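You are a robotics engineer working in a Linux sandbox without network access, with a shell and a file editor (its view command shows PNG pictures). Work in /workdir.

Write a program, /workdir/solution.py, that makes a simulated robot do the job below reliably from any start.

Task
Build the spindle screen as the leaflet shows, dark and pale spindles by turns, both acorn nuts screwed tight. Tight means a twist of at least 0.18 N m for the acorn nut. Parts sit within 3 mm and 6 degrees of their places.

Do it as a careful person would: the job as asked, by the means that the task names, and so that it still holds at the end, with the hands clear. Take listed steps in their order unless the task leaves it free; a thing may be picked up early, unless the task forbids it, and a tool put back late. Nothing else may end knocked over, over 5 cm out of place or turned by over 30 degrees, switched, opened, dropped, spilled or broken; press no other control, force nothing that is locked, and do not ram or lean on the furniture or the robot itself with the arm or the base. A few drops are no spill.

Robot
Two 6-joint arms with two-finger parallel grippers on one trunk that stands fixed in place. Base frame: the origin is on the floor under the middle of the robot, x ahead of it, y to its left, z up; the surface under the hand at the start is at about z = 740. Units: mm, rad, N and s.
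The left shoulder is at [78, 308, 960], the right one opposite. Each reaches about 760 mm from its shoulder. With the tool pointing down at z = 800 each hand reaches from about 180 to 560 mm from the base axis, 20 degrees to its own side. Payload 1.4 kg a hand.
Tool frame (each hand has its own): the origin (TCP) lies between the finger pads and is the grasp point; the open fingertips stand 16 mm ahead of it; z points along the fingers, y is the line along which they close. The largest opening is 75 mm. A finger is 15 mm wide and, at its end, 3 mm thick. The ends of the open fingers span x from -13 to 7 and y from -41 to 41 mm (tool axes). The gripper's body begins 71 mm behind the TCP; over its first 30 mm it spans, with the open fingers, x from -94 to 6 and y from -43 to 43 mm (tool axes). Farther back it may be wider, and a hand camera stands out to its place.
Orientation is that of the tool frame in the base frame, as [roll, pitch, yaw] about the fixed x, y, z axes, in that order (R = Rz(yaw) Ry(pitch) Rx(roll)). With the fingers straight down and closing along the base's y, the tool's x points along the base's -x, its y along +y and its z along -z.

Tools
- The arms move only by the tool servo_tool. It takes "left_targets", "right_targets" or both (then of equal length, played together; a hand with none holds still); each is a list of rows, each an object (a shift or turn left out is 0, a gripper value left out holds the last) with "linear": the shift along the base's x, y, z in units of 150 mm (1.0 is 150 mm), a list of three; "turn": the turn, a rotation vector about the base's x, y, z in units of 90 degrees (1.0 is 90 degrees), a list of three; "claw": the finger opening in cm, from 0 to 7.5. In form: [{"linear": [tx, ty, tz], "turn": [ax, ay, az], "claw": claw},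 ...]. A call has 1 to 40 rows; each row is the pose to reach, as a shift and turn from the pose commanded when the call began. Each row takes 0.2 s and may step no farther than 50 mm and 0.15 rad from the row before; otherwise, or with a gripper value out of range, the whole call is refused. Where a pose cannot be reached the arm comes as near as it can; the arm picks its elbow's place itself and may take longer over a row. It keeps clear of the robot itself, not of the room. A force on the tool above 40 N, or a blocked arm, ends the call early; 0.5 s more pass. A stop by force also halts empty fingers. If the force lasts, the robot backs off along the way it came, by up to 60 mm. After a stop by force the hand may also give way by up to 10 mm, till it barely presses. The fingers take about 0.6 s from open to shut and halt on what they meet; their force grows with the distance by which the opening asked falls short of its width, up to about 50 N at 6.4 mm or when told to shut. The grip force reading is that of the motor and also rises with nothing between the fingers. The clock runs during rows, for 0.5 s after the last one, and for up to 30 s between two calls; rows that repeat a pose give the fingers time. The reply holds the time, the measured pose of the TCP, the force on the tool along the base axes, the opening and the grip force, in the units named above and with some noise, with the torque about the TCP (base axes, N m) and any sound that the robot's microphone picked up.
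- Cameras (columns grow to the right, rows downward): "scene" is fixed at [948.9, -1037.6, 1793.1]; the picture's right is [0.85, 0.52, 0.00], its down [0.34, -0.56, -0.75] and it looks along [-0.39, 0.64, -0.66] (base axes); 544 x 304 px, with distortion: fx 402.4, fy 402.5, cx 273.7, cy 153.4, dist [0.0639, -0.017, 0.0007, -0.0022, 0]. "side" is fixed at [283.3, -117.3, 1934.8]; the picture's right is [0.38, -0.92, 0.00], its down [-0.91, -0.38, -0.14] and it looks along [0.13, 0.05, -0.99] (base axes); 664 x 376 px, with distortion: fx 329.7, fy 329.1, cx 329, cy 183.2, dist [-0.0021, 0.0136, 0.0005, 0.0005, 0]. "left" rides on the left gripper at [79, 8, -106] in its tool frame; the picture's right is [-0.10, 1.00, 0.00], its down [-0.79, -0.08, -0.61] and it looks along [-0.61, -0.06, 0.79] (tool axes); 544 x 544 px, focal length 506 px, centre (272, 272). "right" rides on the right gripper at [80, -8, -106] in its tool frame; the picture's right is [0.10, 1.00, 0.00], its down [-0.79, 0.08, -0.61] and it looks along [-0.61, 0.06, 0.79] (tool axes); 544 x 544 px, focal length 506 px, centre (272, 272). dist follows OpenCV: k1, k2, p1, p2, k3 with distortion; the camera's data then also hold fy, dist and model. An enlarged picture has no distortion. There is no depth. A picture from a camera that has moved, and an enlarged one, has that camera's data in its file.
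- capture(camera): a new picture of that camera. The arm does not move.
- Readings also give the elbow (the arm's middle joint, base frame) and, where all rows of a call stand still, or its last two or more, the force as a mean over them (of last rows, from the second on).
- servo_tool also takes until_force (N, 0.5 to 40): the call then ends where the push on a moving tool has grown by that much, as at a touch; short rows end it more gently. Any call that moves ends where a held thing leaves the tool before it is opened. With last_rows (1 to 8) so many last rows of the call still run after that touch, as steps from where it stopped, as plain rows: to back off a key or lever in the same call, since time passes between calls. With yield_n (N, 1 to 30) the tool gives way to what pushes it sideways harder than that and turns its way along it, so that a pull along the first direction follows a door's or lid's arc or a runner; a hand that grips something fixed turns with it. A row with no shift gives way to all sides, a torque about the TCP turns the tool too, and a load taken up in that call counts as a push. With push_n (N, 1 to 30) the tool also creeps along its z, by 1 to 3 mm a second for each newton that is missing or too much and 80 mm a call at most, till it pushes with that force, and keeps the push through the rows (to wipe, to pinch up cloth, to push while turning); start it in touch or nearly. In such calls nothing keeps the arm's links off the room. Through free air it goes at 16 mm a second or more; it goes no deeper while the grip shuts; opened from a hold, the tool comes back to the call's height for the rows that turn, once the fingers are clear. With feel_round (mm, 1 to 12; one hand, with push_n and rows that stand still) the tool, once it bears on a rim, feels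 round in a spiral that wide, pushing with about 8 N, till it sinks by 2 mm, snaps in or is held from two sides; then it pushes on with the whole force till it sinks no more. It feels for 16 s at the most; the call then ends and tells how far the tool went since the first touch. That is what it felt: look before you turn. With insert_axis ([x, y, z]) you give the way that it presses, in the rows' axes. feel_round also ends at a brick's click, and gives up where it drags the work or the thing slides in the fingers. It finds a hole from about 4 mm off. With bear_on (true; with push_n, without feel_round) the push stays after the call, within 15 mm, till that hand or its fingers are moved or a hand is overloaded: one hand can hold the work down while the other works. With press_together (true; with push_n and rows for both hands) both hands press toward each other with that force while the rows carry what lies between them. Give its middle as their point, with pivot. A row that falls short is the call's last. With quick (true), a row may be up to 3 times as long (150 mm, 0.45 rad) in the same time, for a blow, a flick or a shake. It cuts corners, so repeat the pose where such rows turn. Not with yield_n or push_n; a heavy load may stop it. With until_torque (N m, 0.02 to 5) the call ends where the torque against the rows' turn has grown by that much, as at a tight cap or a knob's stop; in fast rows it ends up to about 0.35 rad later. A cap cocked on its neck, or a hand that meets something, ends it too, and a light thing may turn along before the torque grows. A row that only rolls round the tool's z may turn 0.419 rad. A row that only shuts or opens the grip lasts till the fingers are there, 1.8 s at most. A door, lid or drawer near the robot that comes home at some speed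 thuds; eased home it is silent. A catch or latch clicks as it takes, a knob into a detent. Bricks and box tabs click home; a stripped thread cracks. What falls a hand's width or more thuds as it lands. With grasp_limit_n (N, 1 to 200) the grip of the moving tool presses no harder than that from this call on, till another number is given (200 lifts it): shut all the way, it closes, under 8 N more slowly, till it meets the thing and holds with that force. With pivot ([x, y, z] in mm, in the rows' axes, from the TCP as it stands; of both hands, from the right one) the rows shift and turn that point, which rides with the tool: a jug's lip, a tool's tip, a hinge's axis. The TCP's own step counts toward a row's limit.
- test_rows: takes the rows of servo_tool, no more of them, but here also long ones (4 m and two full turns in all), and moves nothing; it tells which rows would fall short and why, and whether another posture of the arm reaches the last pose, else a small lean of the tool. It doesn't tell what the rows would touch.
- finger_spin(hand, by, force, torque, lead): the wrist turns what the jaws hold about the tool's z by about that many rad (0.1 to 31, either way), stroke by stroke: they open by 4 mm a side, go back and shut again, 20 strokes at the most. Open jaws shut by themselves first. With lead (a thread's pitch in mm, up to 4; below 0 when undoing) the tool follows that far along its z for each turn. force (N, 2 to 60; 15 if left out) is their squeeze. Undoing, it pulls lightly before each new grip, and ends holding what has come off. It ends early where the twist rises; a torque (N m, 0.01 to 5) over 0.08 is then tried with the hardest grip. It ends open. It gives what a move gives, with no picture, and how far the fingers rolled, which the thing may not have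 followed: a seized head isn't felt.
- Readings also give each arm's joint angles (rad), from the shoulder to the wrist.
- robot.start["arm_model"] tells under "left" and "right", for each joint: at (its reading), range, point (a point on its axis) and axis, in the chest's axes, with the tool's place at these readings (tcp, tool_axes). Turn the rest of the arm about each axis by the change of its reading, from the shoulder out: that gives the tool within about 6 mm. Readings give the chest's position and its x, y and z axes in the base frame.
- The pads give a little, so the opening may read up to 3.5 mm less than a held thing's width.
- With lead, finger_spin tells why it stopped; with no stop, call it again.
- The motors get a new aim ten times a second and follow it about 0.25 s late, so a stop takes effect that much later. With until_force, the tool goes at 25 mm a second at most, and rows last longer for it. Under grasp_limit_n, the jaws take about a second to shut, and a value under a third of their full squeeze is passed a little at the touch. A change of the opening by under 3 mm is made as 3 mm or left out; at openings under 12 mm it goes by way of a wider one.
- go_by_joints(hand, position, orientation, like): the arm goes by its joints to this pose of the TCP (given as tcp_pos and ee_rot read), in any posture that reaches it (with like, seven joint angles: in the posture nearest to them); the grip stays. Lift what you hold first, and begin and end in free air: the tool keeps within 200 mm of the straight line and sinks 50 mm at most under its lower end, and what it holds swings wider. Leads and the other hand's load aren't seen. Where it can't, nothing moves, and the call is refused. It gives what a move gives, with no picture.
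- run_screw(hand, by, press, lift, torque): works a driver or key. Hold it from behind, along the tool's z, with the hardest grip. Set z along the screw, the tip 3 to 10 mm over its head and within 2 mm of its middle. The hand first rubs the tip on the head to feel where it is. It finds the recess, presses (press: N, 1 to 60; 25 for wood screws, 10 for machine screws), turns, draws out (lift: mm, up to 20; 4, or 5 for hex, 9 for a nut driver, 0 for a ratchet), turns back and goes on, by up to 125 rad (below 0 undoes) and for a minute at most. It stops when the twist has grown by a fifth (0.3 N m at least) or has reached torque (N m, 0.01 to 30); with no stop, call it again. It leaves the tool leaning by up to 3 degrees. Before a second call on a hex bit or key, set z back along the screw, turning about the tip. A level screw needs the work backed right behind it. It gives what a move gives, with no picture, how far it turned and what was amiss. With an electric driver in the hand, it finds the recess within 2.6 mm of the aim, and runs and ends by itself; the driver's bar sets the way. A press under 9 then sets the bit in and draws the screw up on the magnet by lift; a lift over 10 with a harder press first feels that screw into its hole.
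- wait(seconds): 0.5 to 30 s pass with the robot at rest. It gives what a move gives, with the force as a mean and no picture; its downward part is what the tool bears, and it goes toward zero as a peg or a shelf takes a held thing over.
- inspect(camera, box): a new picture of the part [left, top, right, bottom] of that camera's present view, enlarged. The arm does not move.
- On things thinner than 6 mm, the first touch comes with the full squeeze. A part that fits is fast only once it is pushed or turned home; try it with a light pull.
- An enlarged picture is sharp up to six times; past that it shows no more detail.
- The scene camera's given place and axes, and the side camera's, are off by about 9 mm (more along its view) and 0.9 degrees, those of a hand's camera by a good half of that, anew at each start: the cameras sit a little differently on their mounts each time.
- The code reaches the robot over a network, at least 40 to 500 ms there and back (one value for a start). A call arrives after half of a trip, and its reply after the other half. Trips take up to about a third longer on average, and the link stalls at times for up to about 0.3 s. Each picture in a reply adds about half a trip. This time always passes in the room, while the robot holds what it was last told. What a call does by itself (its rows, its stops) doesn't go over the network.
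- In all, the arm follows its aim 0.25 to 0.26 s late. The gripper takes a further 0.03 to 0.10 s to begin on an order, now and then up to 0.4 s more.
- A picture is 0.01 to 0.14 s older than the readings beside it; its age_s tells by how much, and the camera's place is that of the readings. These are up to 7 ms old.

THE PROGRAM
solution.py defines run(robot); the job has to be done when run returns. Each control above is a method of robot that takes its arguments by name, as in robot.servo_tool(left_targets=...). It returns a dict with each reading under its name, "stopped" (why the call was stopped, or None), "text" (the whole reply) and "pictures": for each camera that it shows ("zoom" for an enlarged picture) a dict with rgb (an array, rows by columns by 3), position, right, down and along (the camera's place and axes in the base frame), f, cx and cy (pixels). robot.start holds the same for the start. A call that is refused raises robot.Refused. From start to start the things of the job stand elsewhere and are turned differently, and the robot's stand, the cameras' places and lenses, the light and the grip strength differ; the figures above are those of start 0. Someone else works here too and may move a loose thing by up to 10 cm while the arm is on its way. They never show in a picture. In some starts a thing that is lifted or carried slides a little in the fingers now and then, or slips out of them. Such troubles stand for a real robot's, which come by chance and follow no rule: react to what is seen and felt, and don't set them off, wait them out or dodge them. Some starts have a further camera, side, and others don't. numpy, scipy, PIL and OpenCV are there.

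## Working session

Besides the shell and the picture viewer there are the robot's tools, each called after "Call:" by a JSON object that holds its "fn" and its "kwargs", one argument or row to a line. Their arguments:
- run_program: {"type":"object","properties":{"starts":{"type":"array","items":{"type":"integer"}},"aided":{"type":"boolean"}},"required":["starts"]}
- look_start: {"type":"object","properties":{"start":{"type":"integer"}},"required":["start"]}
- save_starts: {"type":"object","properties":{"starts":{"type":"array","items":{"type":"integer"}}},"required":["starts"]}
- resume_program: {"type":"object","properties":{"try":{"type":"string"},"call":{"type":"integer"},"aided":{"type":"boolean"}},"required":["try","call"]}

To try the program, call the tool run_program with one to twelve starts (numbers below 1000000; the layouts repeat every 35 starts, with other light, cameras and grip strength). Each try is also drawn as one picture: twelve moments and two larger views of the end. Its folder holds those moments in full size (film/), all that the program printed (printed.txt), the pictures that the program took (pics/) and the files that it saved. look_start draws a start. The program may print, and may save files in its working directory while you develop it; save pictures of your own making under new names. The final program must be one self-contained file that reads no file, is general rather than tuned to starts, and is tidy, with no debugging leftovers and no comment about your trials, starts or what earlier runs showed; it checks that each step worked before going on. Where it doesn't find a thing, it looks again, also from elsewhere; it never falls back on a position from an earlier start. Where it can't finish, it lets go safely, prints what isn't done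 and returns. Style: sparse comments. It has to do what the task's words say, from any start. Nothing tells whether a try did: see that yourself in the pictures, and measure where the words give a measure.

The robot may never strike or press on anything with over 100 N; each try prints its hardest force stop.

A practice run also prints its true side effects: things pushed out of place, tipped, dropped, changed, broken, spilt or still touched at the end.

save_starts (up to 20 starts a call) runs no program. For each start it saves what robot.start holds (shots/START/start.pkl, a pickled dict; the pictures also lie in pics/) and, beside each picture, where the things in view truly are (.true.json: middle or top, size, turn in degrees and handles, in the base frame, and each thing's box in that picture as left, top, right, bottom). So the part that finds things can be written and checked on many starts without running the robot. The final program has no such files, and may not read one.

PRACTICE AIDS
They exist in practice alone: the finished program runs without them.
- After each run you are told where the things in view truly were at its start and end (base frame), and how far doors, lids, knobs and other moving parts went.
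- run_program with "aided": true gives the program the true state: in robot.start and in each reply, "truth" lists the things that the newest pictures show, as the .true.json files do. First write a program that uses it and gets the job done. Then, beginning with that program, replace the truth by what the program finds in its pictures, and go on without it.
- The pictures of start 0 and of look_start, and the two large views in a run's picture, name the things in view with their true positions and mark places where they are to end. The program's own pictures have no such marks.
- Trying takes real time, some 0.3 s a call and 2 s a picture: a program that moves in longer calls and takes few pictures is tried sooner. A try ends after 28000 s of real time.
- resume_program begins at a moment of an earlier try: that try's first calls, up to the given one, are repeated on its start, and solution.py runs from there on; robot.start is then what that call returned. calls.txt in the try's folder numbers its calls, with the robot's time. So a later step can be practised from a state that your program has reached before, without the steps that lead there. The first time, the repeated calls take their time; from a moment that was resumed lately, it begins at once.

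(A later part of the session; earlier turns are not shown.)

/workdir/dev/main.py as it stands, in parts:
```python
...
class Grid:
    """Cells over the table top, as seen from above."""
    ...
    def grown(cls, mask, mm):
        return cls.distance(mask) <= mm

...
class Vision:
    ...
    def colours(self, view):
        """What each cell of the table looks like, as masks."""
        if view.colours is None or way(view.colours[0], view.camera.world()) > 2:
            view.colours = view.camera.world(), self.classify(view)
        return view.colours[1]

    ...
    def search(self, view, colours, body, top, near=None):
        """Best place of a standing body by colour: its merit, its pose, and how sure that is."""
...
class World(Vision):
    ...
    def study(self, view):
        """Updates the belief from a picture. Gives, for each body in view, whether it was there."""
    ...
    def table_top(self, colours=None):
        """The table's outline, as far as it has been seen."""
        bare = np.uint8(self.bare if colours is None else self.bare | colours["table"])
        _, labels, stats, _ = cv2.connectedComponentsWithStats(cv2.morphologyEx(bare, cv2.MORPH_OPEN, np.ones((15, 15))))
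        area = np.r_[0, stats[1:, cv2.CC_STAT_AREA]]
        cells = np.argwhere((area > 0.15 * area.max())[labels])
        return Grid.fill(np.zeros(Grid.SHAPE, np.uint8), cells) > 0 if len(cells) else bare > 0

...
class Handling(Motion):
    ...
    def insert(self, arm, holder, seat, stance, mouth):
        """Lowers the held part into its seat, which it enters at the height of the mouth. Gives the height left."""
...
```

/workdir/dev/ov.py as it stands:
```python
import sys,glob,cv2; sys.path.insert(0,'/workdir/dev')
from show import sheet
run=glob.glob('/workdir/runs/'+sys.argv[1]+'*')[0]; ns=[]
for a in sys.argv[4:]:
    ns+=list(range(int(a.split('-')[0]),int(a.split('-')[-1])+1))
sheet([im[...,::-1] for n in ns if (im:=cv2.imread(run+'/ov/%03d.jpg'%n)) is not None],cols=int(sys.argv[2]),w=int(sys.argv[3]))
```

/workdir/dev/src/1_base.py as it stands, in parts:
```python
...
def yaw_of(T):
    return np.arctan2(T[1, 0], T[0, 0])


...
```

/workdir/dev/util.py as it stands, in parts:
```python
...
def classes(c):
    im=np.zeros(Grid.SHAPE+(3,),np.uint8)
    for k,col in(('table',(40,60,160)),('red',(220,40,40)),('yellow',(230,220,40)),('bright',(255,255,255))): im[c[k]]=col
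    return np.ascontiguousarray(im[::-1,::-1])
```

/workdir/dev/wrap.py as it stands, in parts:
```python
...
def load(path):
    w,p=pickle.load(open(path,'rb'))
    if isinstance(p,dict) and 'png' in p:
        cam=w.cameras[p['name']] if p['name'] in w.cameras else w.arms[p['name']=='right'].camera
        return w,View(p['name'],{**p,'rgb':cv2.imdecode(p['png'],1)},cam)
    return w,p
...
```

Call:
{"fn": "run_program", "kwargs": {
  "starts": [1061,1076,1067,1066,1060,1059,1069,1074,1082,1051]
}}

```text
start 1061: the program ran to its end; ended at 1113 s after 365 calls; force stops 0; side effects: none; picture: runs/022_start1061/film.png
truly, at the start (base frame, mm): screen plinth middle [509.0, -22.0, 843.0], turned -92.0 degrees; bobbin spindle middle [488.0, -289.0, 789.0], turned -102.0 degrees; ball spindle middle [387.0, 366.0, 789.0], turned -106.0 degrees; bobbin spindle middle [477.0, -338.0, 789.0], turned -102.0 degrees; ball spindle middle [401.0, 414.0, 789.0], turned -106.0 degrees; ball spindle middle [373.0, 318.0, 789.0], turned -106.0 degrees; bobbin spindle middle [467.0, -387.0, 789.0], turned -102.0 degrees; ball spindle middle [359.0, 270.0, 789.0], turned -106.0 degrees; bobbin spindle middle [456.0, -436.0, 789.0], turned -102.0 degrees; ball spindle middle [447.0, 374.0, 789.0], turned -106.0 degrees; ball spindle middle [433.0, 326.0, 789.0], turned -106.0 degrees; bobbin spindle middle [526.0, -374.0, 789.0], turned -102.0 degrees; ball spindle middle [419.0, 278.0, 789.0], turned -106.0 degrees; bobbin spindle middle [515.0, -423.0, 789.0], turned -102.0 degrees; pierced rail middle [279.0, -60.0, 751.0], turned -78.0 degrees; inlaid rail middle [180.0, -16.0, 751.0], turned 93.0 degrees
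truly, at the end (base frame, mm): screen plinth middle [509.0, -22.0, 843.0], turned -92.0 degrees; bobbin spindle middle [488.0, -289.0, 789.0], turned -102.0 degrees; ball spindle middle [387.0, 366.0, 789.0], turned -106.0 degrees; bobbin spindle middle [477.0, -338.0, 789.0], turned -102.0 degrees; ball spindle middle [401.0, 414.0, 789.0], turned -106.0 degrees; ball spindle middle [373.0, 318.0, 789.0], turned -106.0 degrees; bobbin spindle middle [467.0, -387.0, 789.0], turned -102.0 degrees; ball spindle middle [359.0, 270.0, 789.0], turned -106.0 degrees; bobbin spindle middle [456.0, -436.0, 789.0], turned -102.0 degrees; ball spindle middle [447.0, 374.0, 789.0], turned -106.0 degrees; ball spindle middle [433.0, 326.0, 789.0], turned -106.0 degrees; bobbin spindle middle [526.0, -374.0, 789.0], turned -102.0 degrees; ball spindle middle [419.0, 278.0, 789.0], turned -106.0 degrees; bobbin spindle middle [515.0, -423.0, 789.0], turned -102.0 degrees; pierced rail middle [279.0, -60.0, 751.0], turned -78.0 degrees; inlaid rail middle [180.0, -16.0, 751.0], turned 93.0 degrees
GAVE UP finding the parts the inlaid rail can't be found

start 1076: the program ran to its end; ended at 1683 s after 879 calls; force stops 0; side effects: none; picture: runs/022_start1076/film.png
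truly, at the start (base frame, mm): screen plinth middle [418.0, 65.0, 843.0], turned -82.0 degrees; bobbin spindle middle [316.0, -241.0, 789.0], turned -77.0 degrees; ball spindle middle [411.0, 422.0, 789.0], turned -81.0 degrees; bobbin spindle middle [328.0, -290.0, 789.0], turned -77.0 degrees; ball spindle middle [403.0, 471.0, 789.0], turned -81.0 degrees; ball spindle middle [419.0, 372.0, 789.0], turned -81.0 degrees; bobbin spindle middle [339.0, -338.0, 789.0], turned -77.0 degrees; ball spindle middle [427.0, 323.0, 789.0], turned -81.0 degrees; bobbin spindle middle [350.0, -387.0, 789.0], turned -77.0 degrees; ball spindle middle [461.0, 455.0, 789.0], turned -81.0 degrees; ball spindle middle [469.0, 406.0, 789.0], turned -81.0 degrees; bobbin spindle middle [387.0, -301.0, 789.0], turned -77.0 degrees; ball spindle middle [477.0, 357.0, 789.0], turned -81.0 degrees; bobbin spindle middle [398.0, -350.0, 789.0], turned -77.0 degrees; pierced rail middle [270.0, 119.0, 751.0], turned -92.0 degrees; inlaid rail middle [185.0, 19.0, 751.0], turned -88.0 degrees
truly, at the end (base frame, mm): screen plinth middle [417.0, 66.0, 843.0], turned -82.0 degrees; bobbin spindle middle [406.0, 149.0, 803.0], turned -6.0 degrees; ball spindle middle [428.0, -18.0, 883.0], turned -174.0 degrees; bobbin spindle middle [417.0, 66.0, 803.0], turned -7.0 degrees; ball spindle middle [411.0, 107.0, 803.0], turned -127.0 degrees; ball spindle middle [434.0, -60.0, 803.0], turned -142.0 degrees; bobbin spindle middle [400.0, 190.0, 883.0], turned -6.0 degrees; ball spindle middle [417.0, 65.0, 883.0], turned -157.0 degrees; bobbin spindle middle [422.0, 24.0, 883.0], turned -20.0 degrees; ball spindle middle [423.0, 24.0, 803.0], turned -140.0 degrees; ball spindle middle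 [406.0, 149.0, 883.0], turned -83.0 degrees; bobbin spindle middle [429.0, -18.0, 803.0], turned -69.0 degrees; ball spindle middle [400.0, 191.0, 803.0], turned -112.0 degrees; bobbin spindle middle [411.0, 107.0, 883.0], turned -22.0 degrees; pierced rail middle [417.0, 65.0, 843.0], turned -82.0 degrees; inlaid rail middle [416.0, 65.0, 923.0], turned -82.0 degrees
DONE

start 1067: the program ran to its end; ended at 1799 s after 857 calls; force stops 0; side effects: none; picture: runs/022_start1067/film.png
truly, at the start (base frame, mm): screen plinth middle [447.0, 110.0, 843.0], turned 96.0 degrees; bobbin spindle middle [369.0, -226.0, 789.0], turned -61.0 degrees; ball spindle middle [432.0, 520.0, 789.0], turned -113.0 degrees; bobbin spindle middle [393.0, -270.0, 789.0], turned -61.0 degrees; ball spindle middle [451.0, 566.0, 789.0], turned -113.0 degrees; ball spindle middle [413.0, 474.0, 789.0], turned -113.0 degrees; bobbin spindle middle [417.0, -314.0, 789.0], turned -61.0 degrees; ball spindle middle [394.0, 428.0, 789.0], turned -113.0 degrees; bobbin spindle middle [442.0, -357.0, 789.0], turned -61.0 degrees; ball spindle middle [492.0, 522.0, 789.0], turned -113.0 degrees; ball spindle middle [473.0, 476.0, 789.0], turned -113.0 degrees; bobbin spindle middle [453.0, -265.0, 789.0], turned -61.0 degrees; ball spindle middle [454.0, 430.0, 789.0], turned -113.0 degrees; bobbin spindle middle [478.0, -309.0, 789.0], turned -61.0 degrees; pierced rail middle [282.0, 33.0, 751.0], turned -86.0 degrees; inlaid rail middle [213.0, 88.0, 751.0], turned 90.0 degrees
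truly, at the end (base frame, mm): screen plinth middle [365.0, 75.0, 843.0], turned 88.0 degrees; bobbin spindle middle [361.0, -9.0, 803.0], turned -78.0 degrees; ball spindle middle [368.0, 159.0, 883.0], turned -137.0 degrees; bobbin spindle middle [368.0, 159.0, 803.0], turned -60.0 degrees; ball spindle middle [364.0, 75.0, 883.0], turned -149.0 degrees; ball spindle middle [367.0, 117.0, 803.0], turned -167.0 degrees; bobbin spindle middle [358.0, -51.0, 883.0], turned -15.0 degrees; ball spindle middle [360.0, -51.0, 803.0], turned 167.0 degrees; bobbin spindle middle [369.0, 201.0, 883.0], turned 0.0 degrees; ball spindle middle [361.0, -9.0, 883.0], turned 149.0 degrees; ball spindle middle [363.0, 33.0, 803.0], turned 178.0 degrees; bobbin spindle middle [362.0, 33.0, 883.0], turned -18.0 degrees; ball spindle middle [370.0, 201.0, 803.0], turned -153.0 degrees; bobbin spindle middle [366.0, 117.0, 883.0], turned -16.0 degrees; pierced rail middle [364.0, 75.0, 843.0], turned -92.0 degrees; inlaid rail middle [364.0, 75.0, 923.0], turned -92.0 degrees
DONE

start 1066: the program ran to its end; ended at 260 s after 96 calls; force stops 0; side effects: none; picture: runs/022_start1066/film.png
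truly, at the start (base frame, mm): screen plinth middle [543.0, 7.0, 843.0], turned -172.0 degrees; bobbin spindle middle [457.0, -274.0, 789.0], turned -69.0 degrees; ball spindle middle [375.0, 281.0, 789.0], turned -99.0 degrees; bobbin spindle middle [475.0, -321.0, 789.0], turned -69.0 degrees; ball spindle middle [383.0, 331.0, 789.0], turned -99.0 degrees; ball spindle middle [367.0, 232.0, 789.0], turned -99.0 degrees; bobbin spindle middle [494.0, -367.0, 789.0], turned -69.0 degrees; ball spindle middle [359.0, 182.0, 789.0], turned -99.0 degrees; bobbin spindle middle [512.0, -414.0, 789.0], turned -69.0 degrees; ball spindle middle [433.0, 297.0, 789.0], turned -99.0 degrees; ball spindle middle [425.0, 248.0, 789.0], turned -99.0 degrees; bobbin spindle middle [536.0, -324.0, 789.0], turned -69.0 degrees; ball spindle middle [417.0, 199.0, 789.0], turned -99.0 degrees; bobbin spindle middle [554.0, -371.0, 789.0], turned -69.0 degrees; pierced rail middle [209.0, 161.0, 751.0], turned 90.0 degrees; inlaid rail middle [222.0, -281.0, 751.0], turned -101.0 degrees
truly, at the end (base frame, mm): screen plinth middle [543.0, 7.0, 843.0], turned -172.0 degrees; bobbin spindle middle [457.0, -274.0, 789.0], turned -69.0 degrees; ball spindle middle [375.0, 281.0, 789.0], turned -99.0 degrees; bobbin spindle middle [475.0, -321.0, 789.0], turned -69.0 degrees; ball spindle middle [383.0, 331.0, 789.0], turned -99.0 degrees; ball spindle middle [367.0, 232.0, 789.0], turned -99.0 degrees; bobbin spindle middle [494.0, -367.0, 789.0], turned -69.0 degrees; ball spindle middle [359.0, 182.0, 789.0], turned -99.0 degrees; bobbin spindle middle [512.0, -414.0, 789.0], turned -69.0 degrees; ball spindle middle [433.0, 297.0, 789.0], turned -99.0 degrees; ball spindle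 middle [425.0, 248.0, 789.0], turned -99.0 degrees; bobbin spindle middle [536.0, -324.0, 789.0], turned -69.0 degrees; ball spindle middle [417.0, 199.0, 789.0], turned -99.0 degrees; bobbin spindle middle [554.0, -371.0, 789.0], turned -69.0 degrees; pierced rail middle [209.0, 161.0, 751.0], turned 90.0 degrees; inlaid rail middle [273.0, -441.0, 751.0], turned 114.0 degrees
GAVE UP bringing the plinth within reach the left arm can't get clear

start 1060: the program ran to its end; ended at 1698 s after 903 calls; force stops 0; side effects: none; picture: runs/022_start1060/film.png
truly, at the start (base frame, mm): screen plinth middle [550.0, -94.0, 843.0], turned -84.0 degrees; bobbin spindle middle [563.0, -409.0, 789.0], turned -123.0 degrees; ball spindle middle [419.0, 280.0, 789.0], turned -83.0 degrees; bobbin spindle middle [536.0, -451.0, 789.0], turned -123.0 degrees; ball spindle middle [413.0, 330.0, 789.0], turned -83.0 degrees; ball spindle middle [425.0, 230.0, 789.0], turned -83.0 degrees; bobbin spindle middle [509.0, -494.0, 789.0], turned -123.0 degrees; ball spindle middle [431.0, 181.0, 789.0], turned -83.0 degrees; bobbin spindle middle [482.0, -536.0, 789.0], turned -123.0 degrees; ball spindle middle [471.0, 311.0, 789.0], turned -83.0 degrees; ball spindle middle [477.0, 262.0, 789.0], turned -83.0 degrees; bobbin spindle middle [568.0, -502.0, 789.0], turned -123.0 degrees; ball spindle middle [483.0, 212.0, 789.0], turned -83.0 degrees; bobbin spindle middle [541.0, -544.0, 789.0], turned -123.0 degrees; pierced rail middle [413.0, -73.0, 751.0], turned -91.0 degrees; inlaid rail middle [303.0, -103.0, 751.0], turned -102.0 degrees
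truly, at the end (base frame, mm): screen plinth middle [352.0, -84.0, 843.0], turned -91.0 degrees; bobbin spindle middle [355.0, 41.0, 883.0], turned -34.0 degrees; ball spindle middle [352.0, -84.0, 883.0], turned -155.0 degrees; bobbin spindle middle [352.0, -84.0, 803.0], turned -32.0 degrees; ball spindle middle [349.0, -210.0, 803.0], turned -152.0 degrees; ball spindle middle [351.0, -126.0, 803.0], turned -134.0 degrees; bobbin spindle middle [348.0, -210.0, 883.0], turned -58.0 degrees; ball spindle middle [349.0, -168.0, 883.0], turned -172.0 degrees; bobbin spindle middle [354.0, 0.0, 803.0], turned -15.0 degrees; ball spindle middle [354.0, 0.0, 883.0], turned -167.0 degrees; ball spindle middle [355.0, 42.0, 803.0], turned -121.0 degrees; bobbin spindle middle [351.0, -126.0, 883.0], turned -79.0 degrees; ball spindle middle [353.0, -43.0, 803.0], turned -120.0 degrees; bobbin spindle middle [353.0, -42.0, 883.0], turned -46.0 degrees; pierced rail middle [351.0, -84.0, 843.0], turned -92.0 degrees; inlaid rail middle [351.0, -84.0, 923.0], turned -92.0 degrees
DONE

start 1059: the program ran to its end; ended at 1706 s after 839 calls; force stops 0; side effects: none; picture: runs/022_start1059/film.png
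truly, at the start (base frame, mm): screen plinth middle [505.0, 3.0, 843.0], turned -99.0 degrees; bobbin spindle middle [522.0, -291.0, 789.0], turned -111.0 degrees; ball spindle middle [463.0, 398.0, 789.0], turned -84.0 degrees; bobbin spindle middle [504.0, -338.0, 789.0], turned -111.0 degrees; ball spindle middle [458.0, 448.0, 789.0], turned -84.0 degrees; ball spindle middle [468.0, 349.0, 789.0], turned -84.0 degrees; bobbin spindle middle [486.0, -384.0, 789.0], turned -111.0 degrees; ball spindle middle [473.0, 299.0, 789.0], turned -84.0 degrees; bobbin spindle middle [468.0, -431.0, 789.0], turned -111.0 degrees; ball spindle middle [515.0, 429.0, 789.0], turned -84.0 degrees; ball spindle middle [520.0, 379.0, 789.0], turned -84.0 degrees; bobbin spindle middle [547.0, -381.0, 789.0], turned -111.0 degrees; ball spindle middle [525.0, 329.0, 789.0], turned -84.0 degrees; bobbin spindle middle [529.0, -427.0, 789.0], turned -111.0 degrees; pierced rail middle [346.0, -85.0, 751.0], turned -86.0 degrees; inlaid rail middle [274.0, 7.0, 751.0], turned -91.0 degrees
truly, at the end (base frame, mm): screen plinth middle [422.0, -1.0, 843.0], turned -86.0 degrees; bobbin spindle middle [419.0, 41.0, 883.0], turned -58.0 degrees; ball spindle middle [416.0, 82.0, 883.0], turned -177.0 degrees; bobbin spindle middle [429.0, -85.0, 803.0], turned -99.0 degrees; ball spindle middle [432.0, -127.0, 803.0], turned -158.0 degrees; ball spindle middle [426.0, -43.0, 803.0], turned -131.0 degrees; bobbin spindle middle [413.0, 124.0, 883.0], turned -59.0 degrees; ball spindle middle [423.0, -2.0, 883.0], turned -161.0 degrees; bobbin spindle middle [416.0, 83.0, 803.0], turned -9.0 degrees; ball spindle middle [419.0, 41.0, 803.0], turned -145.0 degrees; ball spindle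 middle [429.0, -85.0, 883.0], turned -161.0 degrees; bobbin spindle middle [432.0, -126.0, 883.0], turned -55.0 degrees; ball spindle middle [413.0, 125.0, 803.0], turned -116.0 degrees; bobbin spindle middle [426.0, -43.0, 883.0], turned -54.0 degrees; pierced rail middle [422.0, -1.0, 843.0], turned -86.0 degrees; inlaid rail middle [422.0, -1.0, 923.0], turned -86.0 degrees
DONE

start 1069: the program ran to its end; ended at 1689 s after 910 calls; force stops 0; side effects: none; picture: runs/022_start1069/film.png
truly, at the start (base frame, mm): screen plinth middle [471.0, 9.0, 843.0], turned 99.0 degrees; bobbin spindle middle [532.0, -302.0, 789.0], turned -128.0 degrees; ball spindle middle [463.0, 380.0, 789.0], turned -115.0 degrees; bobbin spindle middle [501.0, -342.0, 789.0], turned -128.0 degrees; ball spindle middle [484.0, 426.0, 789.0], turned -115.0 degrees; ball spindle middle [442.0, 335.0, 789.0], turned -115.0 degrees; bobbin spindle middle [471.0, -381.0, 789.0], turned -128.0 degrees; ball spindle middle [421.0, 290.0, 789.0], turned -115.0 degrees; bobbin spindle middle [440.0, -421.0, 789.0], turned -128.0 degrees; ball spindle middle [523.0, 380.0, 789.0], turned -115.0 degrees; ball spindle middle [502.0, 335.0, 789.0], turned -115.0 degrees; bobbin spindle middle [530.0, -395.0, 789.0], turned -128.0 degrees; ball spindle middle [481.0, 289.0, 789.0], turned -115.0 degrees; bobbin spindle middle [499.0, -435.0, 789.0], turned -128.0 degrees; pierced rail middle [313.0, 78.0, 751.0], turned 92.0 degrees; inlaid rail middle [199.0, 3.0, 751.0], turned 97.0 degrees
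truly, at the end (base frame, mm): screen plinth middle [423.0, -13.0, 843.0], turned 89.0 degrees; bobbin spindle middle [424.0, 29.0, 883.0], turned -78.0 degrees; ball spindle middle [424.0, 71.0, 883.0], turned 164.0 degrees; bobbin spindle middle [422.0, -139.0, 883.0], turned -77.0 degrees; ball spindle middle [424.0, 29.0, 803.0], turned -180.0 degrees; ball spindle middle [423.0, -54.0, 803.0], turned -166.0 degrees; bobbin spindle middle [424.0, 71.0, 803.0], turned -46.0 degrees; ball spindle middle [422.0, -139.0, 803.0], turned 178.0 degrees; bobbin spindle middle [423.0, -97.0, 803.0], turned -105.0 degrees; ball spindle middle [422.0, -97.0, 883.0], turned 163.0 degrees; ball spindle middle [425.0, 113.0, 803.0], turned -151.0 degrees; bobbin spindle middle [425.0, 113.0, 882.0], turned -61.0 degrees; ball spindle middle [423.0, -13.0, 883.0], turned 164.0 degrees; bobbin spindle middle [423.0, -13.0, 803.0], turned -27.0 degrees; pierced rail middle [423.0, -13.0, 843.0], turned 89.0 degrees; inlaid rail middle [423.0, -13.0, 923.0], turned 89.0 degrees
DONE

start 1074: the program ran to its end; ended at 1927 s after 932 calls; force stops 0; side effects: none; picture: runs/022_start1074/film.png
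truly, at the start (base frame, mm): screen plinth middle [537.0, 196.0, 843.0], turned -91.0 degrees; bobbin spindle middle [384.0, -175.0, 789.0], turned -86.0 degrees; ball spindle middle [367.0, 463.0, 789.0], turned -93.0 degrees; bobbin spindle middle [388.0, -225.0, 789.0], turned -86.0 degrees; ball spindle middle [369.0, 513.0, 789.0], turned -93.0 degrees; ball spindle middle [365.0, 413.0, 789.0], turned -93.0 degrees; bobbin spindle middle [392.0, -274.0, 789.0], turned -86.0 degrees; ball spindle middle [362.0, 363.0, 789.0], turned -93.0 degrees; bobbin spindle middle [396.0, -324.0, 789.0], turned -86.0 degrees; ball spindle middle [423.0, 485.0, 789.0], turned -93.0 degrees; ball spindle middle [421.0, 435.0, 789.0], turned -93.0 degrees; bobbin spindle middle [445.0, -245.0, 789.0], turned -86.0 degrees; ball spindle middle [418.0, 386.0, 789.0], turned -93.0 degrees; bobbin spindle middle [449.0, -295.0, 789.0], turned -86.0 degrees; pierced rail middle [345.0, 79.0, 751.0], turned -95.0 degrees; inlaid rail middle [254.0, 47.0, 751.0], turned -81.0 degrees
truly, at the end (base frame, mm): screen plinth middle [378.0, 76.0, 843.0], turned -105.0 degrees; bobbin spindle middle [356.0, -5.0, 803.0], turned -59.0 degrees; ball spindle middle [377.0, 76.0, 883.0], turned 145.0 degrees; bobbin spindle middle [389.0, 117.0, 883.0], turned -44.0 degrees; ball spindle middle [399.0, 157.0, 883.0], turned -150.0 degrees; ball spindle middle [356.0, -5.0, 883.0], turned -135.0 degrees; bobbin spindle middle [378.0, 76.0, 803.0], turned -30.0 degrees; ball spindle middle [346.0, -46.0, 803.0], turned 179.0 degrees; bobbin spindle middle [410.0, 198.0, 883.0], turned -14.0 degrees; ball spindle middle [410.0, 198.0, 803.0], turned -165.0 degrees; ball spindle middle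 [388.0, 116.0, 803.0], turned -150.0 degrees; bobbin spindle middle [399.0, 157.0, 803.0], turned -30.0 degrees; ball spindle middle [367.0, 35.0, 803.0], turned -149.0 degrees; bobbin spindle middle [345.0, -46.0, 883.0], turned -30.0 degrees; pierced rail middle [378.0, 76.0, 843.0], turned -105.0 degrees; inlaid rail middle [377.0, 76.0, 923.0], turned -105.0 degrees
DONE

start 1082: the program ran to its end; ended at 1881 s after 925 calls; force stops 0; side effects: none; picture: runs/022_start1082/film.png
truly, at the start (base frame, mm): screen plinth middle [462.0, -84.0, 843.0], turned -94.0 degrees; bobbin spindle middle [444.0, -355.0, 789.0], turned -87.0 degrees; ball spindle middle [421.0, 283.0, 789.0], turned -86.0 degrees; bobbin spindle middle [447.0, -405.0, 789.0], turned -87.0 degrees; ball spindle middle [418.0, 333.0, 789.0], turned -86.0 degrees; ball spindle middle [425.0, 234.0, 789.0], turned -86.0 degrees; bobbin spindle middle [450.0, -455.0, 789.0], turned -87.0 degrees; ball spindle middle [428.0, 184.0, 789.0], turned -86.0 degrees; bobbin spindle middle [453.0, -505.0, 789.0], turned -87.0 degrees; ball spindle middle [474.0, 312.0, 789.0], turned -86.0 degrees; ball spindle middle [478.0, 262.0, 789.0], turned -86.0 degrees; bobbin spindle middle [503.0, -427.0, 789.0], turned -87.0 degrees; ball spindle middle [481.0, 213.0, 789.0], turned -86.0 degrees; bobbin spindle middle [506.0, -477.0, 789.0], turned -87.0 degrees; pierced rail middle [352.0, -115.0, 751.0], turned -92.0 degrees; inlaid rail middle [245.0, -158.0, 751.0], turned -93.0 degrees
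truly, at the end (base frame, mm): screen plinth middle [358.0, -86.0, 843.0], turned -91.0 degrees; bobbin spindle middle [359.0, -86.0, 803.0], turned -1.0 degrees; ball spindle middle [359.0, -3.0, 883.0], turned -165.0 degrees; bobbin spindle middle [360.0, -2.0, 803.0], turned 0.0 degrees; ball spindle middle [358.0, -129.0, 803.0], turned -150.0 degrees; ball spindle middle [357.0, -213.0, 803.0], turned -136.0 degrees; bobbin spindle middle [360.0, 40.0, 883.0], turned -3.0 degrees; ball spindle middle [358.0, -170.0, 883.0], turned -122.0 degrees; bobbin spindle middle [357.0, -213.0, 883.0], turned -15.0 degrees; ball spindle middle [359.0, -45.0, 803.0], turned -136.0 degrees; ball spindle middle [358.0, -87.0, 883.0], turned -152.0 degrees; bobbin spindle middle [358.0, -129.0, 883.0], turned -46.0 degrees; ball spindle middle [360.0, 40.0, 803.0], turned -122.0 degrees; bobbin spindle middle [359.0, -45.0, 883.0], turned -18.0 degrees; pierced rail middle [358.0, -87.0, 843.0], turned -91.0 degrees; inlaid rail middle [358.0, -87.0, 923.0], turned -90.0 degrees
DONE

start 1051: the program ran to its end; ended at 1709 s after 945 calls; force stops 0; side effects: none; picture: runs/022_start1051/film.png
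truly, at the start (base frame, mm): screen plinth middle [601.0, -79.0, 843.0], turned 93.0 degrees; bobbin spindle middle [400.0, -259.0, 789.0], turned -83.0 degrees; ball spindle middle [532.0, 286.0, 789.0], turned -106.0 degrees; bobbin spindle middle [406.0, -309.0, 789.0], turned -83.0 degrees; ball spindle middle [546.0, 334.0, 789.0], turned -106.0 degrees; ball spindle middle [518.0, 238.0, 789.0], turned -106.0 degrees; bobbin spindle middle [411.0, -359.0, 789.0], turned -83.0 degrees; ball spindle middle [504.0, 190.0, 789.0], turned -106.0 degrees; bobbin spindle middle [417.0, -408.0, 789.0], turned -83.0 degrees; ball spindle middle [592.0, 294.0, 789.0], turned -106.0 degrees; ball spindle middle [578.0, 246.0, 789.0], turned -106.0 degrees; bobbin spindle middle [463.0, -327.0, 789.0], turned -83.0 degrees; ball spindle middle [564.0, 198.0, 789.0], turned -106.0 degrees; bobbin spindle middle [469.0, -377.0, 789.0], turned -83.0 degrees; pierced rail middle [398.0, 74.0, 751.0], turned -88.0 degrees; inlaid rail middle [336.0, -10.0, 751.0], turned -87.0 degrees
truly, at the end (base frame, mm): screen plinth middle [382.0, 47.0, 843.0], turned 99.0 degrees; bobbin spindle middle [395.0, -36.0, 803.0], turned -81.0 degrees; ball spindle middle [402.0, -78.0, 803.0], turned -156.0 degrees; bobbin spindle middle [375.0, 88.0, 883.0], turned -21.0 degrees; ball spindle middle [381.0, 46.0, 883.0], turned -170.0 degrees; ball spindle middle [368.0, 130.0, 883.0], turned -169.0 degrees; bobbin spindle middle [382.0, 47.0, 803.0], turned -66.0 degrees; ball spindle middle [362.0, 171.0, 803.0], turned -125.0 degrees; bobbin spindle middle [388.0, 5.0, 883.0], turned -20.0 degrees; ball spindle middle [388.0, 5.0, 803.0], turned -156.0 degrees; ball spindle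 middle [375.0, 88.0, 803.0], turned -140.0 degrees; bobbin spindle middle [401.0, -78.0, 883.0], turned -24.0 degrees; ball spindle middle [395.0, -37.0, 883.0], turned -142.0 degrees; bobbin spindle middle [369.0, 130.0, 803.0], turned 9.0 degrees; pierced rail middle [381.0, 47.0, 843.0], turned -81.0 degrees; inlaid rail middle [381.0, 46.0, 923.0], turned -81.0 degrees
DONE
```

```bash
cd /workdir; tail -9 /tmp/mon.txt; sort -k3 -n /tmp/mon.txt | grep Mem | tail -1; for d in runs/022_*; do echo "## $d $(tail -1 $d/log.txt)"; grep -E "TROUBLE|MISS|FOUND|SOUND|GAVE|CRASH|MOVE|STOW|DRAW|SHAKE|CHECK " $d/log.txt | cut -c1-150 | head -24; done
```

```text
19:52:44
Mem:            3984        1137        2427          13         670        2847
 19:52:44 up  7:24,  0 users,  load average: 0.12, 0.28, 0.68
19:57:44
Mem:            3984        1126        2450          13         659        2858
 19:57:44 up  7:29,  0 users,  load average: 0.15, 0.19, 0.52
20:02:44
Mem:            3984         636        2783          13         816        3347
 20:02:44 up  7:34,  0 users,  load average: 0.27, 0.30, 0.48
Mem:            3984        1248        1360          13        1628        2735
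## runs/022_start1051 [945 1709s] END real 2510s cpu 124s
[28 87s] MOVE [603.9 -80.1] 92.50 [522.7 -71.5] 115.64 1
[40 110s] STOW pierced rail [400. 340.] 90.00 40.77
[74 171s] MOVE [513.5 -73.2] 115.93 [400.  45.] 100.00 2
[89 206s] STOW inlaid rail [296. -60.] 102.00 24.00
[114 247s] STOW pierced rail [272. 420.] -96.00 35.00
[941 1695s] CHECK [np.float64(194.08), np.float64(194.08)] [-0.3 -0.  -0.2] [-0.7 -0.   0. ] [-0.  -0.2  0. ] [-0.7 -0.   0. ]
## runs/022_start1059 [839 1706s] END real 2541s cpu 108s
[27 89s] MOVE [505.8   3.4] 80.85 [440.   0.] 95.00 2
[835 1691s] CHECK [np.float64(194.05), np.float64(194.2)] [-0.5 -0.6 -0.2] [-0.8 -0.  -0. ] [-0.5 -0.5  0. ] [-0.8 -0.1  0. ]
## runs/022_start1060 [903 1698s] END real 2560s cpu 113s
[26 85s] MOVE [546.7 -94. ] 95.53 [360. -90.] 90.00 2
[38 107s] STOW inlaid rail [248.   0.] 90.00 36.00
[60 137s] STOW pierced rail [ 264. -420.] 96.00 35.00
[126 269s] MISSED
[900 1685s] CHECK [np.float64(193.93), np.float64(194.04)] [ 0.3 -0.3 -0.3] [-0.8 -0.1 -0. ] [ 0.2 -0.3 -0. ] [-0.8 -0.  -0. ]
## runs/022_start1061 [365 1113s] END real 1083s cpu 216s
[27 99s] MISSING inlaid rail [0. 0. 0.]
[73 235s] TROUBLE Trouble("the inlaid rail can't be found") 
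[75 245s] MISSING inlaid rail [0. 0. 0.]
[122 380s] TROUBLE Trouble("the inlaid rail can't be found") 
[124 390s] MISSING inlaid rail [0. 0. 0.]
[170 526s] TROUBLE Trouble("the inlaid rail can't be found") 
[172 536s] MISSING inlaid rail [0. 0. 0.]
[218 674s] TROUBLE Trouble("the inlaid rail can't be found") 
[220 685s] MISSING inlaid rail [0. 0. 0.]
[267 814s] TROUBLE Trouble("the inlaid rail can't be found") 
[269 823s] MISSING inlaid rail [0. 0. 0.]
[315 956s] TROUBLE Trouble("the inlaid rail can't be found") 
[317 966s] MISSING inlaid rail [0. 0. 0.]
[363 1104s] TROUBLE Trouble("the inlaid rail can't be found") 
[363 1104s] GAVE UP finding the parts the inlaid rail can't be found
## runs/022_start1066 [96 259s] END real 313s cpu 45s
[29 108s] MOVE [543.4   6.4] 7.52 [ 360. -105.] 80.00 2
[41 131s] STOW nut [ 472. -180.] 0.00 37.15
[64 170s] STOW inlaid rail [ 272. -440.] 114.00 36.57
[87 231s] TROUBLE Trouble('the right arm was stopped on its way') 
[88 234s] TROUBLE Trouble("the left arm can't get clear") 
[89 236s] TROUBLE Trouble("the left arm can't get clear") 
[90 239s] TROUBLE Trouble("the left arm can't get clear") 
[91 242s] TROUBLE Trouble("the left arm can't get clear") 
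[92 244s] TROUBLE Trouble("the left arm can't get clear") 
[93 247s] TROUBLE Trouble("the left arm can't get clear") 
[93 247s] GAVE UP bringing the plinth within reach the left arm can't get clear
## runs/022_start1067 [857 1799s] END real 2709s cpu 109s
[27 93s] MOVE [449.5 112.4] 96.62 [390.  75.] 90.00 2
[295 615s]    SHAKE 1.14 95.99 [ 3.7 -0.8  0.1]
[704 1420s] TROUBLE Trouble('the nut is not where it was') 
[854 1785s] CHECK [np.float64(193.9), np.float64(194.41)] [-0.4 -0.2 -0.1] [-0.9  0.   0.1] [ 0.1 -0.2  0. ] [-0.9  0.   0. ]
## runs/022_start1069 [910 1689s] END real 2617s cpu 116s
[28 88s] MOVE [459.3  10. ] 99.19 [430. -15.] 90.00 2
[544 920s] STOW nut [ 272. -240.] 0.00 44.36
[554 932s] DRAW left 14 6.74
[906 1676s] CHECK [np.float64(193.44), np.float64(194.63)] [ 0.1 -0.4 -0.2] [-0.4  0.1 -0. ] [-0.3 -0.3  0.2] [-0.7  0.1  0.1]
## runs/022_start1074 [932 1926s] END real 2808s cpu 123s
[27 93s] MOVE [529.1 195.8] 88.49 [487.5 163.8] 77.11 1
[43 133s] MOVE [479.9 167.6] 77.12 [390.  75.] 75.00 2
[56 162s] STOW inlaid rail [240.  40.] 84.00 39.00
[78 197s] STOW pierced rail [ 304. -380.] 90.00 36.00
[929 1913s] CHECK [np.float64(193.97), np.float64(194.28)] [ 0.  -0.4 -0.2] [-0.8 -0.1  0. ] [ 0.3 -0.3  0. ] [-0.8 -0.   0. ]
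## runs/022_start1076 [879 1683s] END real 2561s cpu 115s
[245 448s] TROUBLE Trouble('the pierced rail slipped out of the fingers') 
[247 456s] MISSING pierced rail [276.4 117.8 828.2]
[253 468s] FOUND pierced rail [280.6 114.1 740. ]
[524 903s] STOW nut [ 328. -140.] 0.00 42.00
[534 915s] DRAW left 18 3.99
[598 1033s] TROUBLE Trouble('the nut has been moved') 
[876 1670s] CHECK [np.float64(194.15), np.float64(194.29)] [-0.3 -0.6 -0.2] [-0.8 -0.1  0. ] [-0.2 -0.4  0. ] [-1.  -0.1  0. ]
## runs/022_start1082 [925 1881s] END real 2769s cpu 123s
[27 87s] MOVE [456.3 -86.3] 85.64 [370. -90.] 90.00 2
[40 115s] STOW pierced rail [336. 340.] 90.00 36.00
[105 253s] MISSED
[855 1728s] TROUBLE Trouble('the nut is not where it was') 
[922 1868s] CHECK [np.float64(194.12), np.float64(193.79)] [-0.7 -0.6 -0.1] [-0.8 -0.   0. ] [-0.4 -0.4  0.1] [-0.6 -0.  -0. ]
```

```bash
cd /workdir; sed -n '/^\[7[0-9] /,$p' runs/022_start1066/log.txt | cut -c1-420 | head -60
```

```text
[70 190s]    down 9 0.82 8.55 [-0.9 -0.5  0.9]
[73 194s] set down 0.56 0.26 [-1.8 -0.4  7.9]
[76 199s]   pic 22 right study 0.3s jump 1.0 0.1 n 1 bad []
[81 215s]   pic 23 left study 0.4s jump 2.3 0.3 n 1 bad []
[81 215s] seen True 1.08 [-0.   0.1 -0. ] [0. 0. 0.]
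[83 218s]   pic 24 left study 0.3s jump 0.8 0.0 n 1 bad []
[83 218s] seen True 0.97 [ 0.   0.1 -0. ] [0. 0. 0.]
[84 220s] settled 0.99 [ 0.2 -0.4  0.9] [-0.   0.1  0.3]
[87 231s] !! servo_tool None ['right hand out of reach, approached as far as the arm can: row 13 (row 13: the arm would meet the other arm; short by 6.0 mm and 0.0 rad)', "right joints allow a turn about the tool's z of: [0.698, 0.0]"]
[87 231s] TROUBLE Trouble('the right arm was stopped on its way') 
[88 234s] !! servo_tool None ['left hand out of reach, approached as far as the arm can: row 1 (row 1: the arm would meet the other arm; short by 10.0 mm and 0.0 rad)', "left joints allow a turn about the tool's z of: [0.0, -1.92]"]
[88 234s] TROUBLE Trouble("the left arm can't get clear") 
[89 236s] !! servo_tool None ['left hand out of reach, approached as far as the arm can: row 1 (row 1: the arm would meet the other arm; short by 12.0 mm and 0.017 rad)', "left joints allow a turn about the tool's z of: [0.0, -1.92]"]
[89 236s] TROUBLE Trouble("the left arm can't get clear") 
[90 239s] !! servo_tool None ['left hand out of reach, approached as far as the arm can: row 1 (row 1: the arm would meet the other arm; short by 12.0 mm and 0.017 rad)', "left joints allow a turn about the tool's z of: [0.0, -1.92]"]
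[90 239s] TROUBLE Trouble("the left arm can't get clear") 
[91 242s] !! servo_tool None ['left hand out of reach, approached as far as the arm can: row 1 (row 1: the arm would meet the other arm; short by 11.0 mm and 0.017 rad)', "left joints allow a turn about the tool's z of: [0.0, -1.92]"]
[91 242s] TROUBLE Trouble("the left arm can't get clear") 
[92 244s] !! servo_tool None ['left hand out of reach, approached as far as the arm can: row 1 (row 1: the arm would meet the other arm; short by 12.0 mm and 0.017 rad)', "left joints allow a turn about the tool's z of: [0.0, -1.92]"]
[92 244s] TROUBLE Trouble("the left arm can't get clear") 
[93 247s] !! servo_tool None ['left hand out of reach, approached as far as the arm can: row 1 (row 1: the arm would meet the other arm; short by 12.0 mm and 0.017 rad)', "left joints allow a turn about the tool's z of: [0.0, -1.92]"]
[93 247s] TROUBLE Trouble("the left arm can't get clear") 
[93 247s] GAVE UP bringing the plinth within reach the left arm can't get clear
[94 249s] !! servo_tool None ['left hand out of reach, approached as far as the arm can: row 1 (row 1: the arm would meet the other arm; short by 12.0 mm and 0.017 rad)', "left joints allow a turn about the tool's z of: [0.0, -1.92]"]
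[96 259s] END real 313s cpu 45s
```

```bash
cd /workdir; python dev/ov.py 022_start1061 5 380 1-20
```

```text
(no output)
```

View /tmp/m.png

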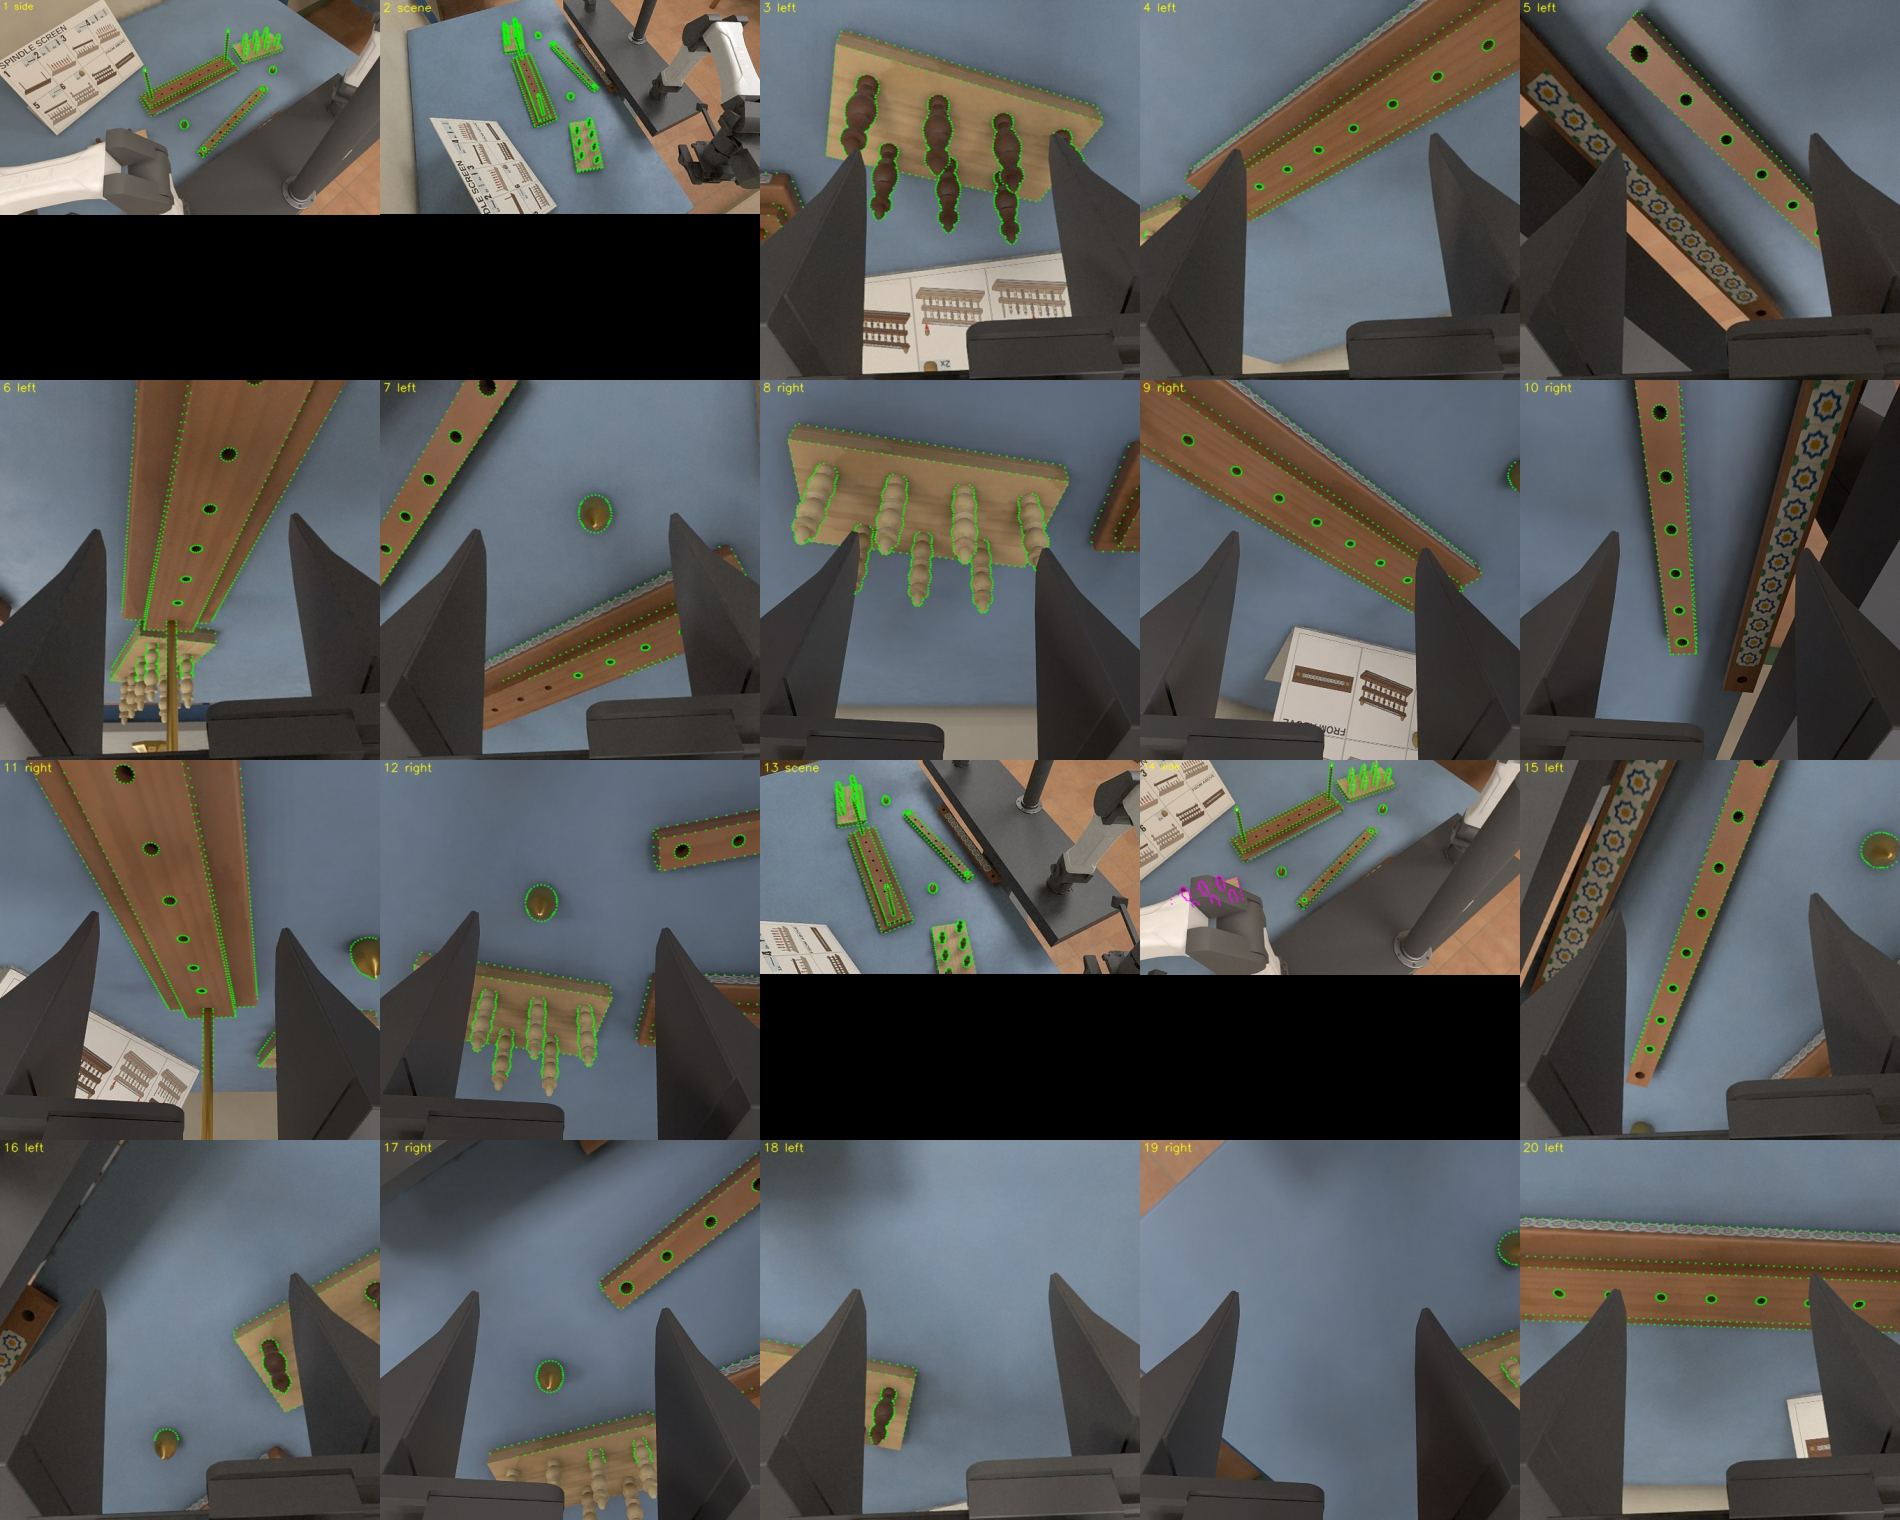

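```bash
cd /workdir; cat > /tmp/a.py <<'E'
import sys; sys.path.insert(0,'/workdir/dev')
from wrap import *
ims=[]
for n in (2,5,10,13,15):
    w,v=load('/workdir/runs/022_start1061/ov/%03d.pkl'%n)
    w.study(v); c=w.colours(v); top=w.table_top(c)
    m,T,sd=w.search(v,c,w.inlaid,top)
    m2,T2,sd2=w.search(v,c,w.inlaid,Grid.grown(top,40))
    print(n,round(m,2),T[:2,3],np.degrees(yaw_of(T)).round(),sd,'| grown',round(m2,2),T2[:2,3],np.degrees(yaw_of(T2)).round(),sd2,w.table_tint[v.name])
    im=classes(c); im[(~top)[::-1,::-1]]//=2
    ims.append(cv2.resize(im[-110:,130:350],None,fx=3,fy=3,interpolation=0))
ims.append(ims[0]*0)
cv2.imwrite('/tmp/m.png',np.vstack([np.hstack(ims[:2]),np.hstack(ims[2:4]),np.hstack(ims[4:])])[...,::-1])
E
python /tmp/a.py
```

```text
2 0.38 [672. 324.] 105.0 [42.82  4.27  0.03] | grown 0.38 [672. 324.] 105.0 [42.82  4.27  0.03] [np.float32(-0.1630582), np.float32(-0.13368066), np.float32(107.59058)]
5 0.41 [186. -36.] 92.0 [12.09  4.03  0.03] | grown 0.42 [186. -33.] 92.0 [10.57  4.02  0.03] [np.float32(-0.14979441), np.float32(-0.122398816), np.float32(95.84069)]
10 0.51 [183. -18.] 92.0 [5.83 4.   0.03] | grown 0.51 [183. -18.] 92.0 [5.83 4.   0.03] [np.float32(-0.15243141), np.float32(-0.14600255), np.float32(86.245895)]
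13 0.41 [684. 252.] 108.0 [16.45  4.24  0.03] | grown 0.42 [ 147. -423.] 88.0 [10.5   4.02  0.03] [np.float32(-0.1630582), np.float32(-0.13368066), np.float32(107.59058)]
15 0.4 [183. -15.] 92.0 [9.21 4.02 0.03] | grown 0.4 [183. -15.] 92.0 [9.21 4.02 0.03] [np.float32(-0.14979441), np.float32(-0.122398816), np.float32(95.84069)]
```

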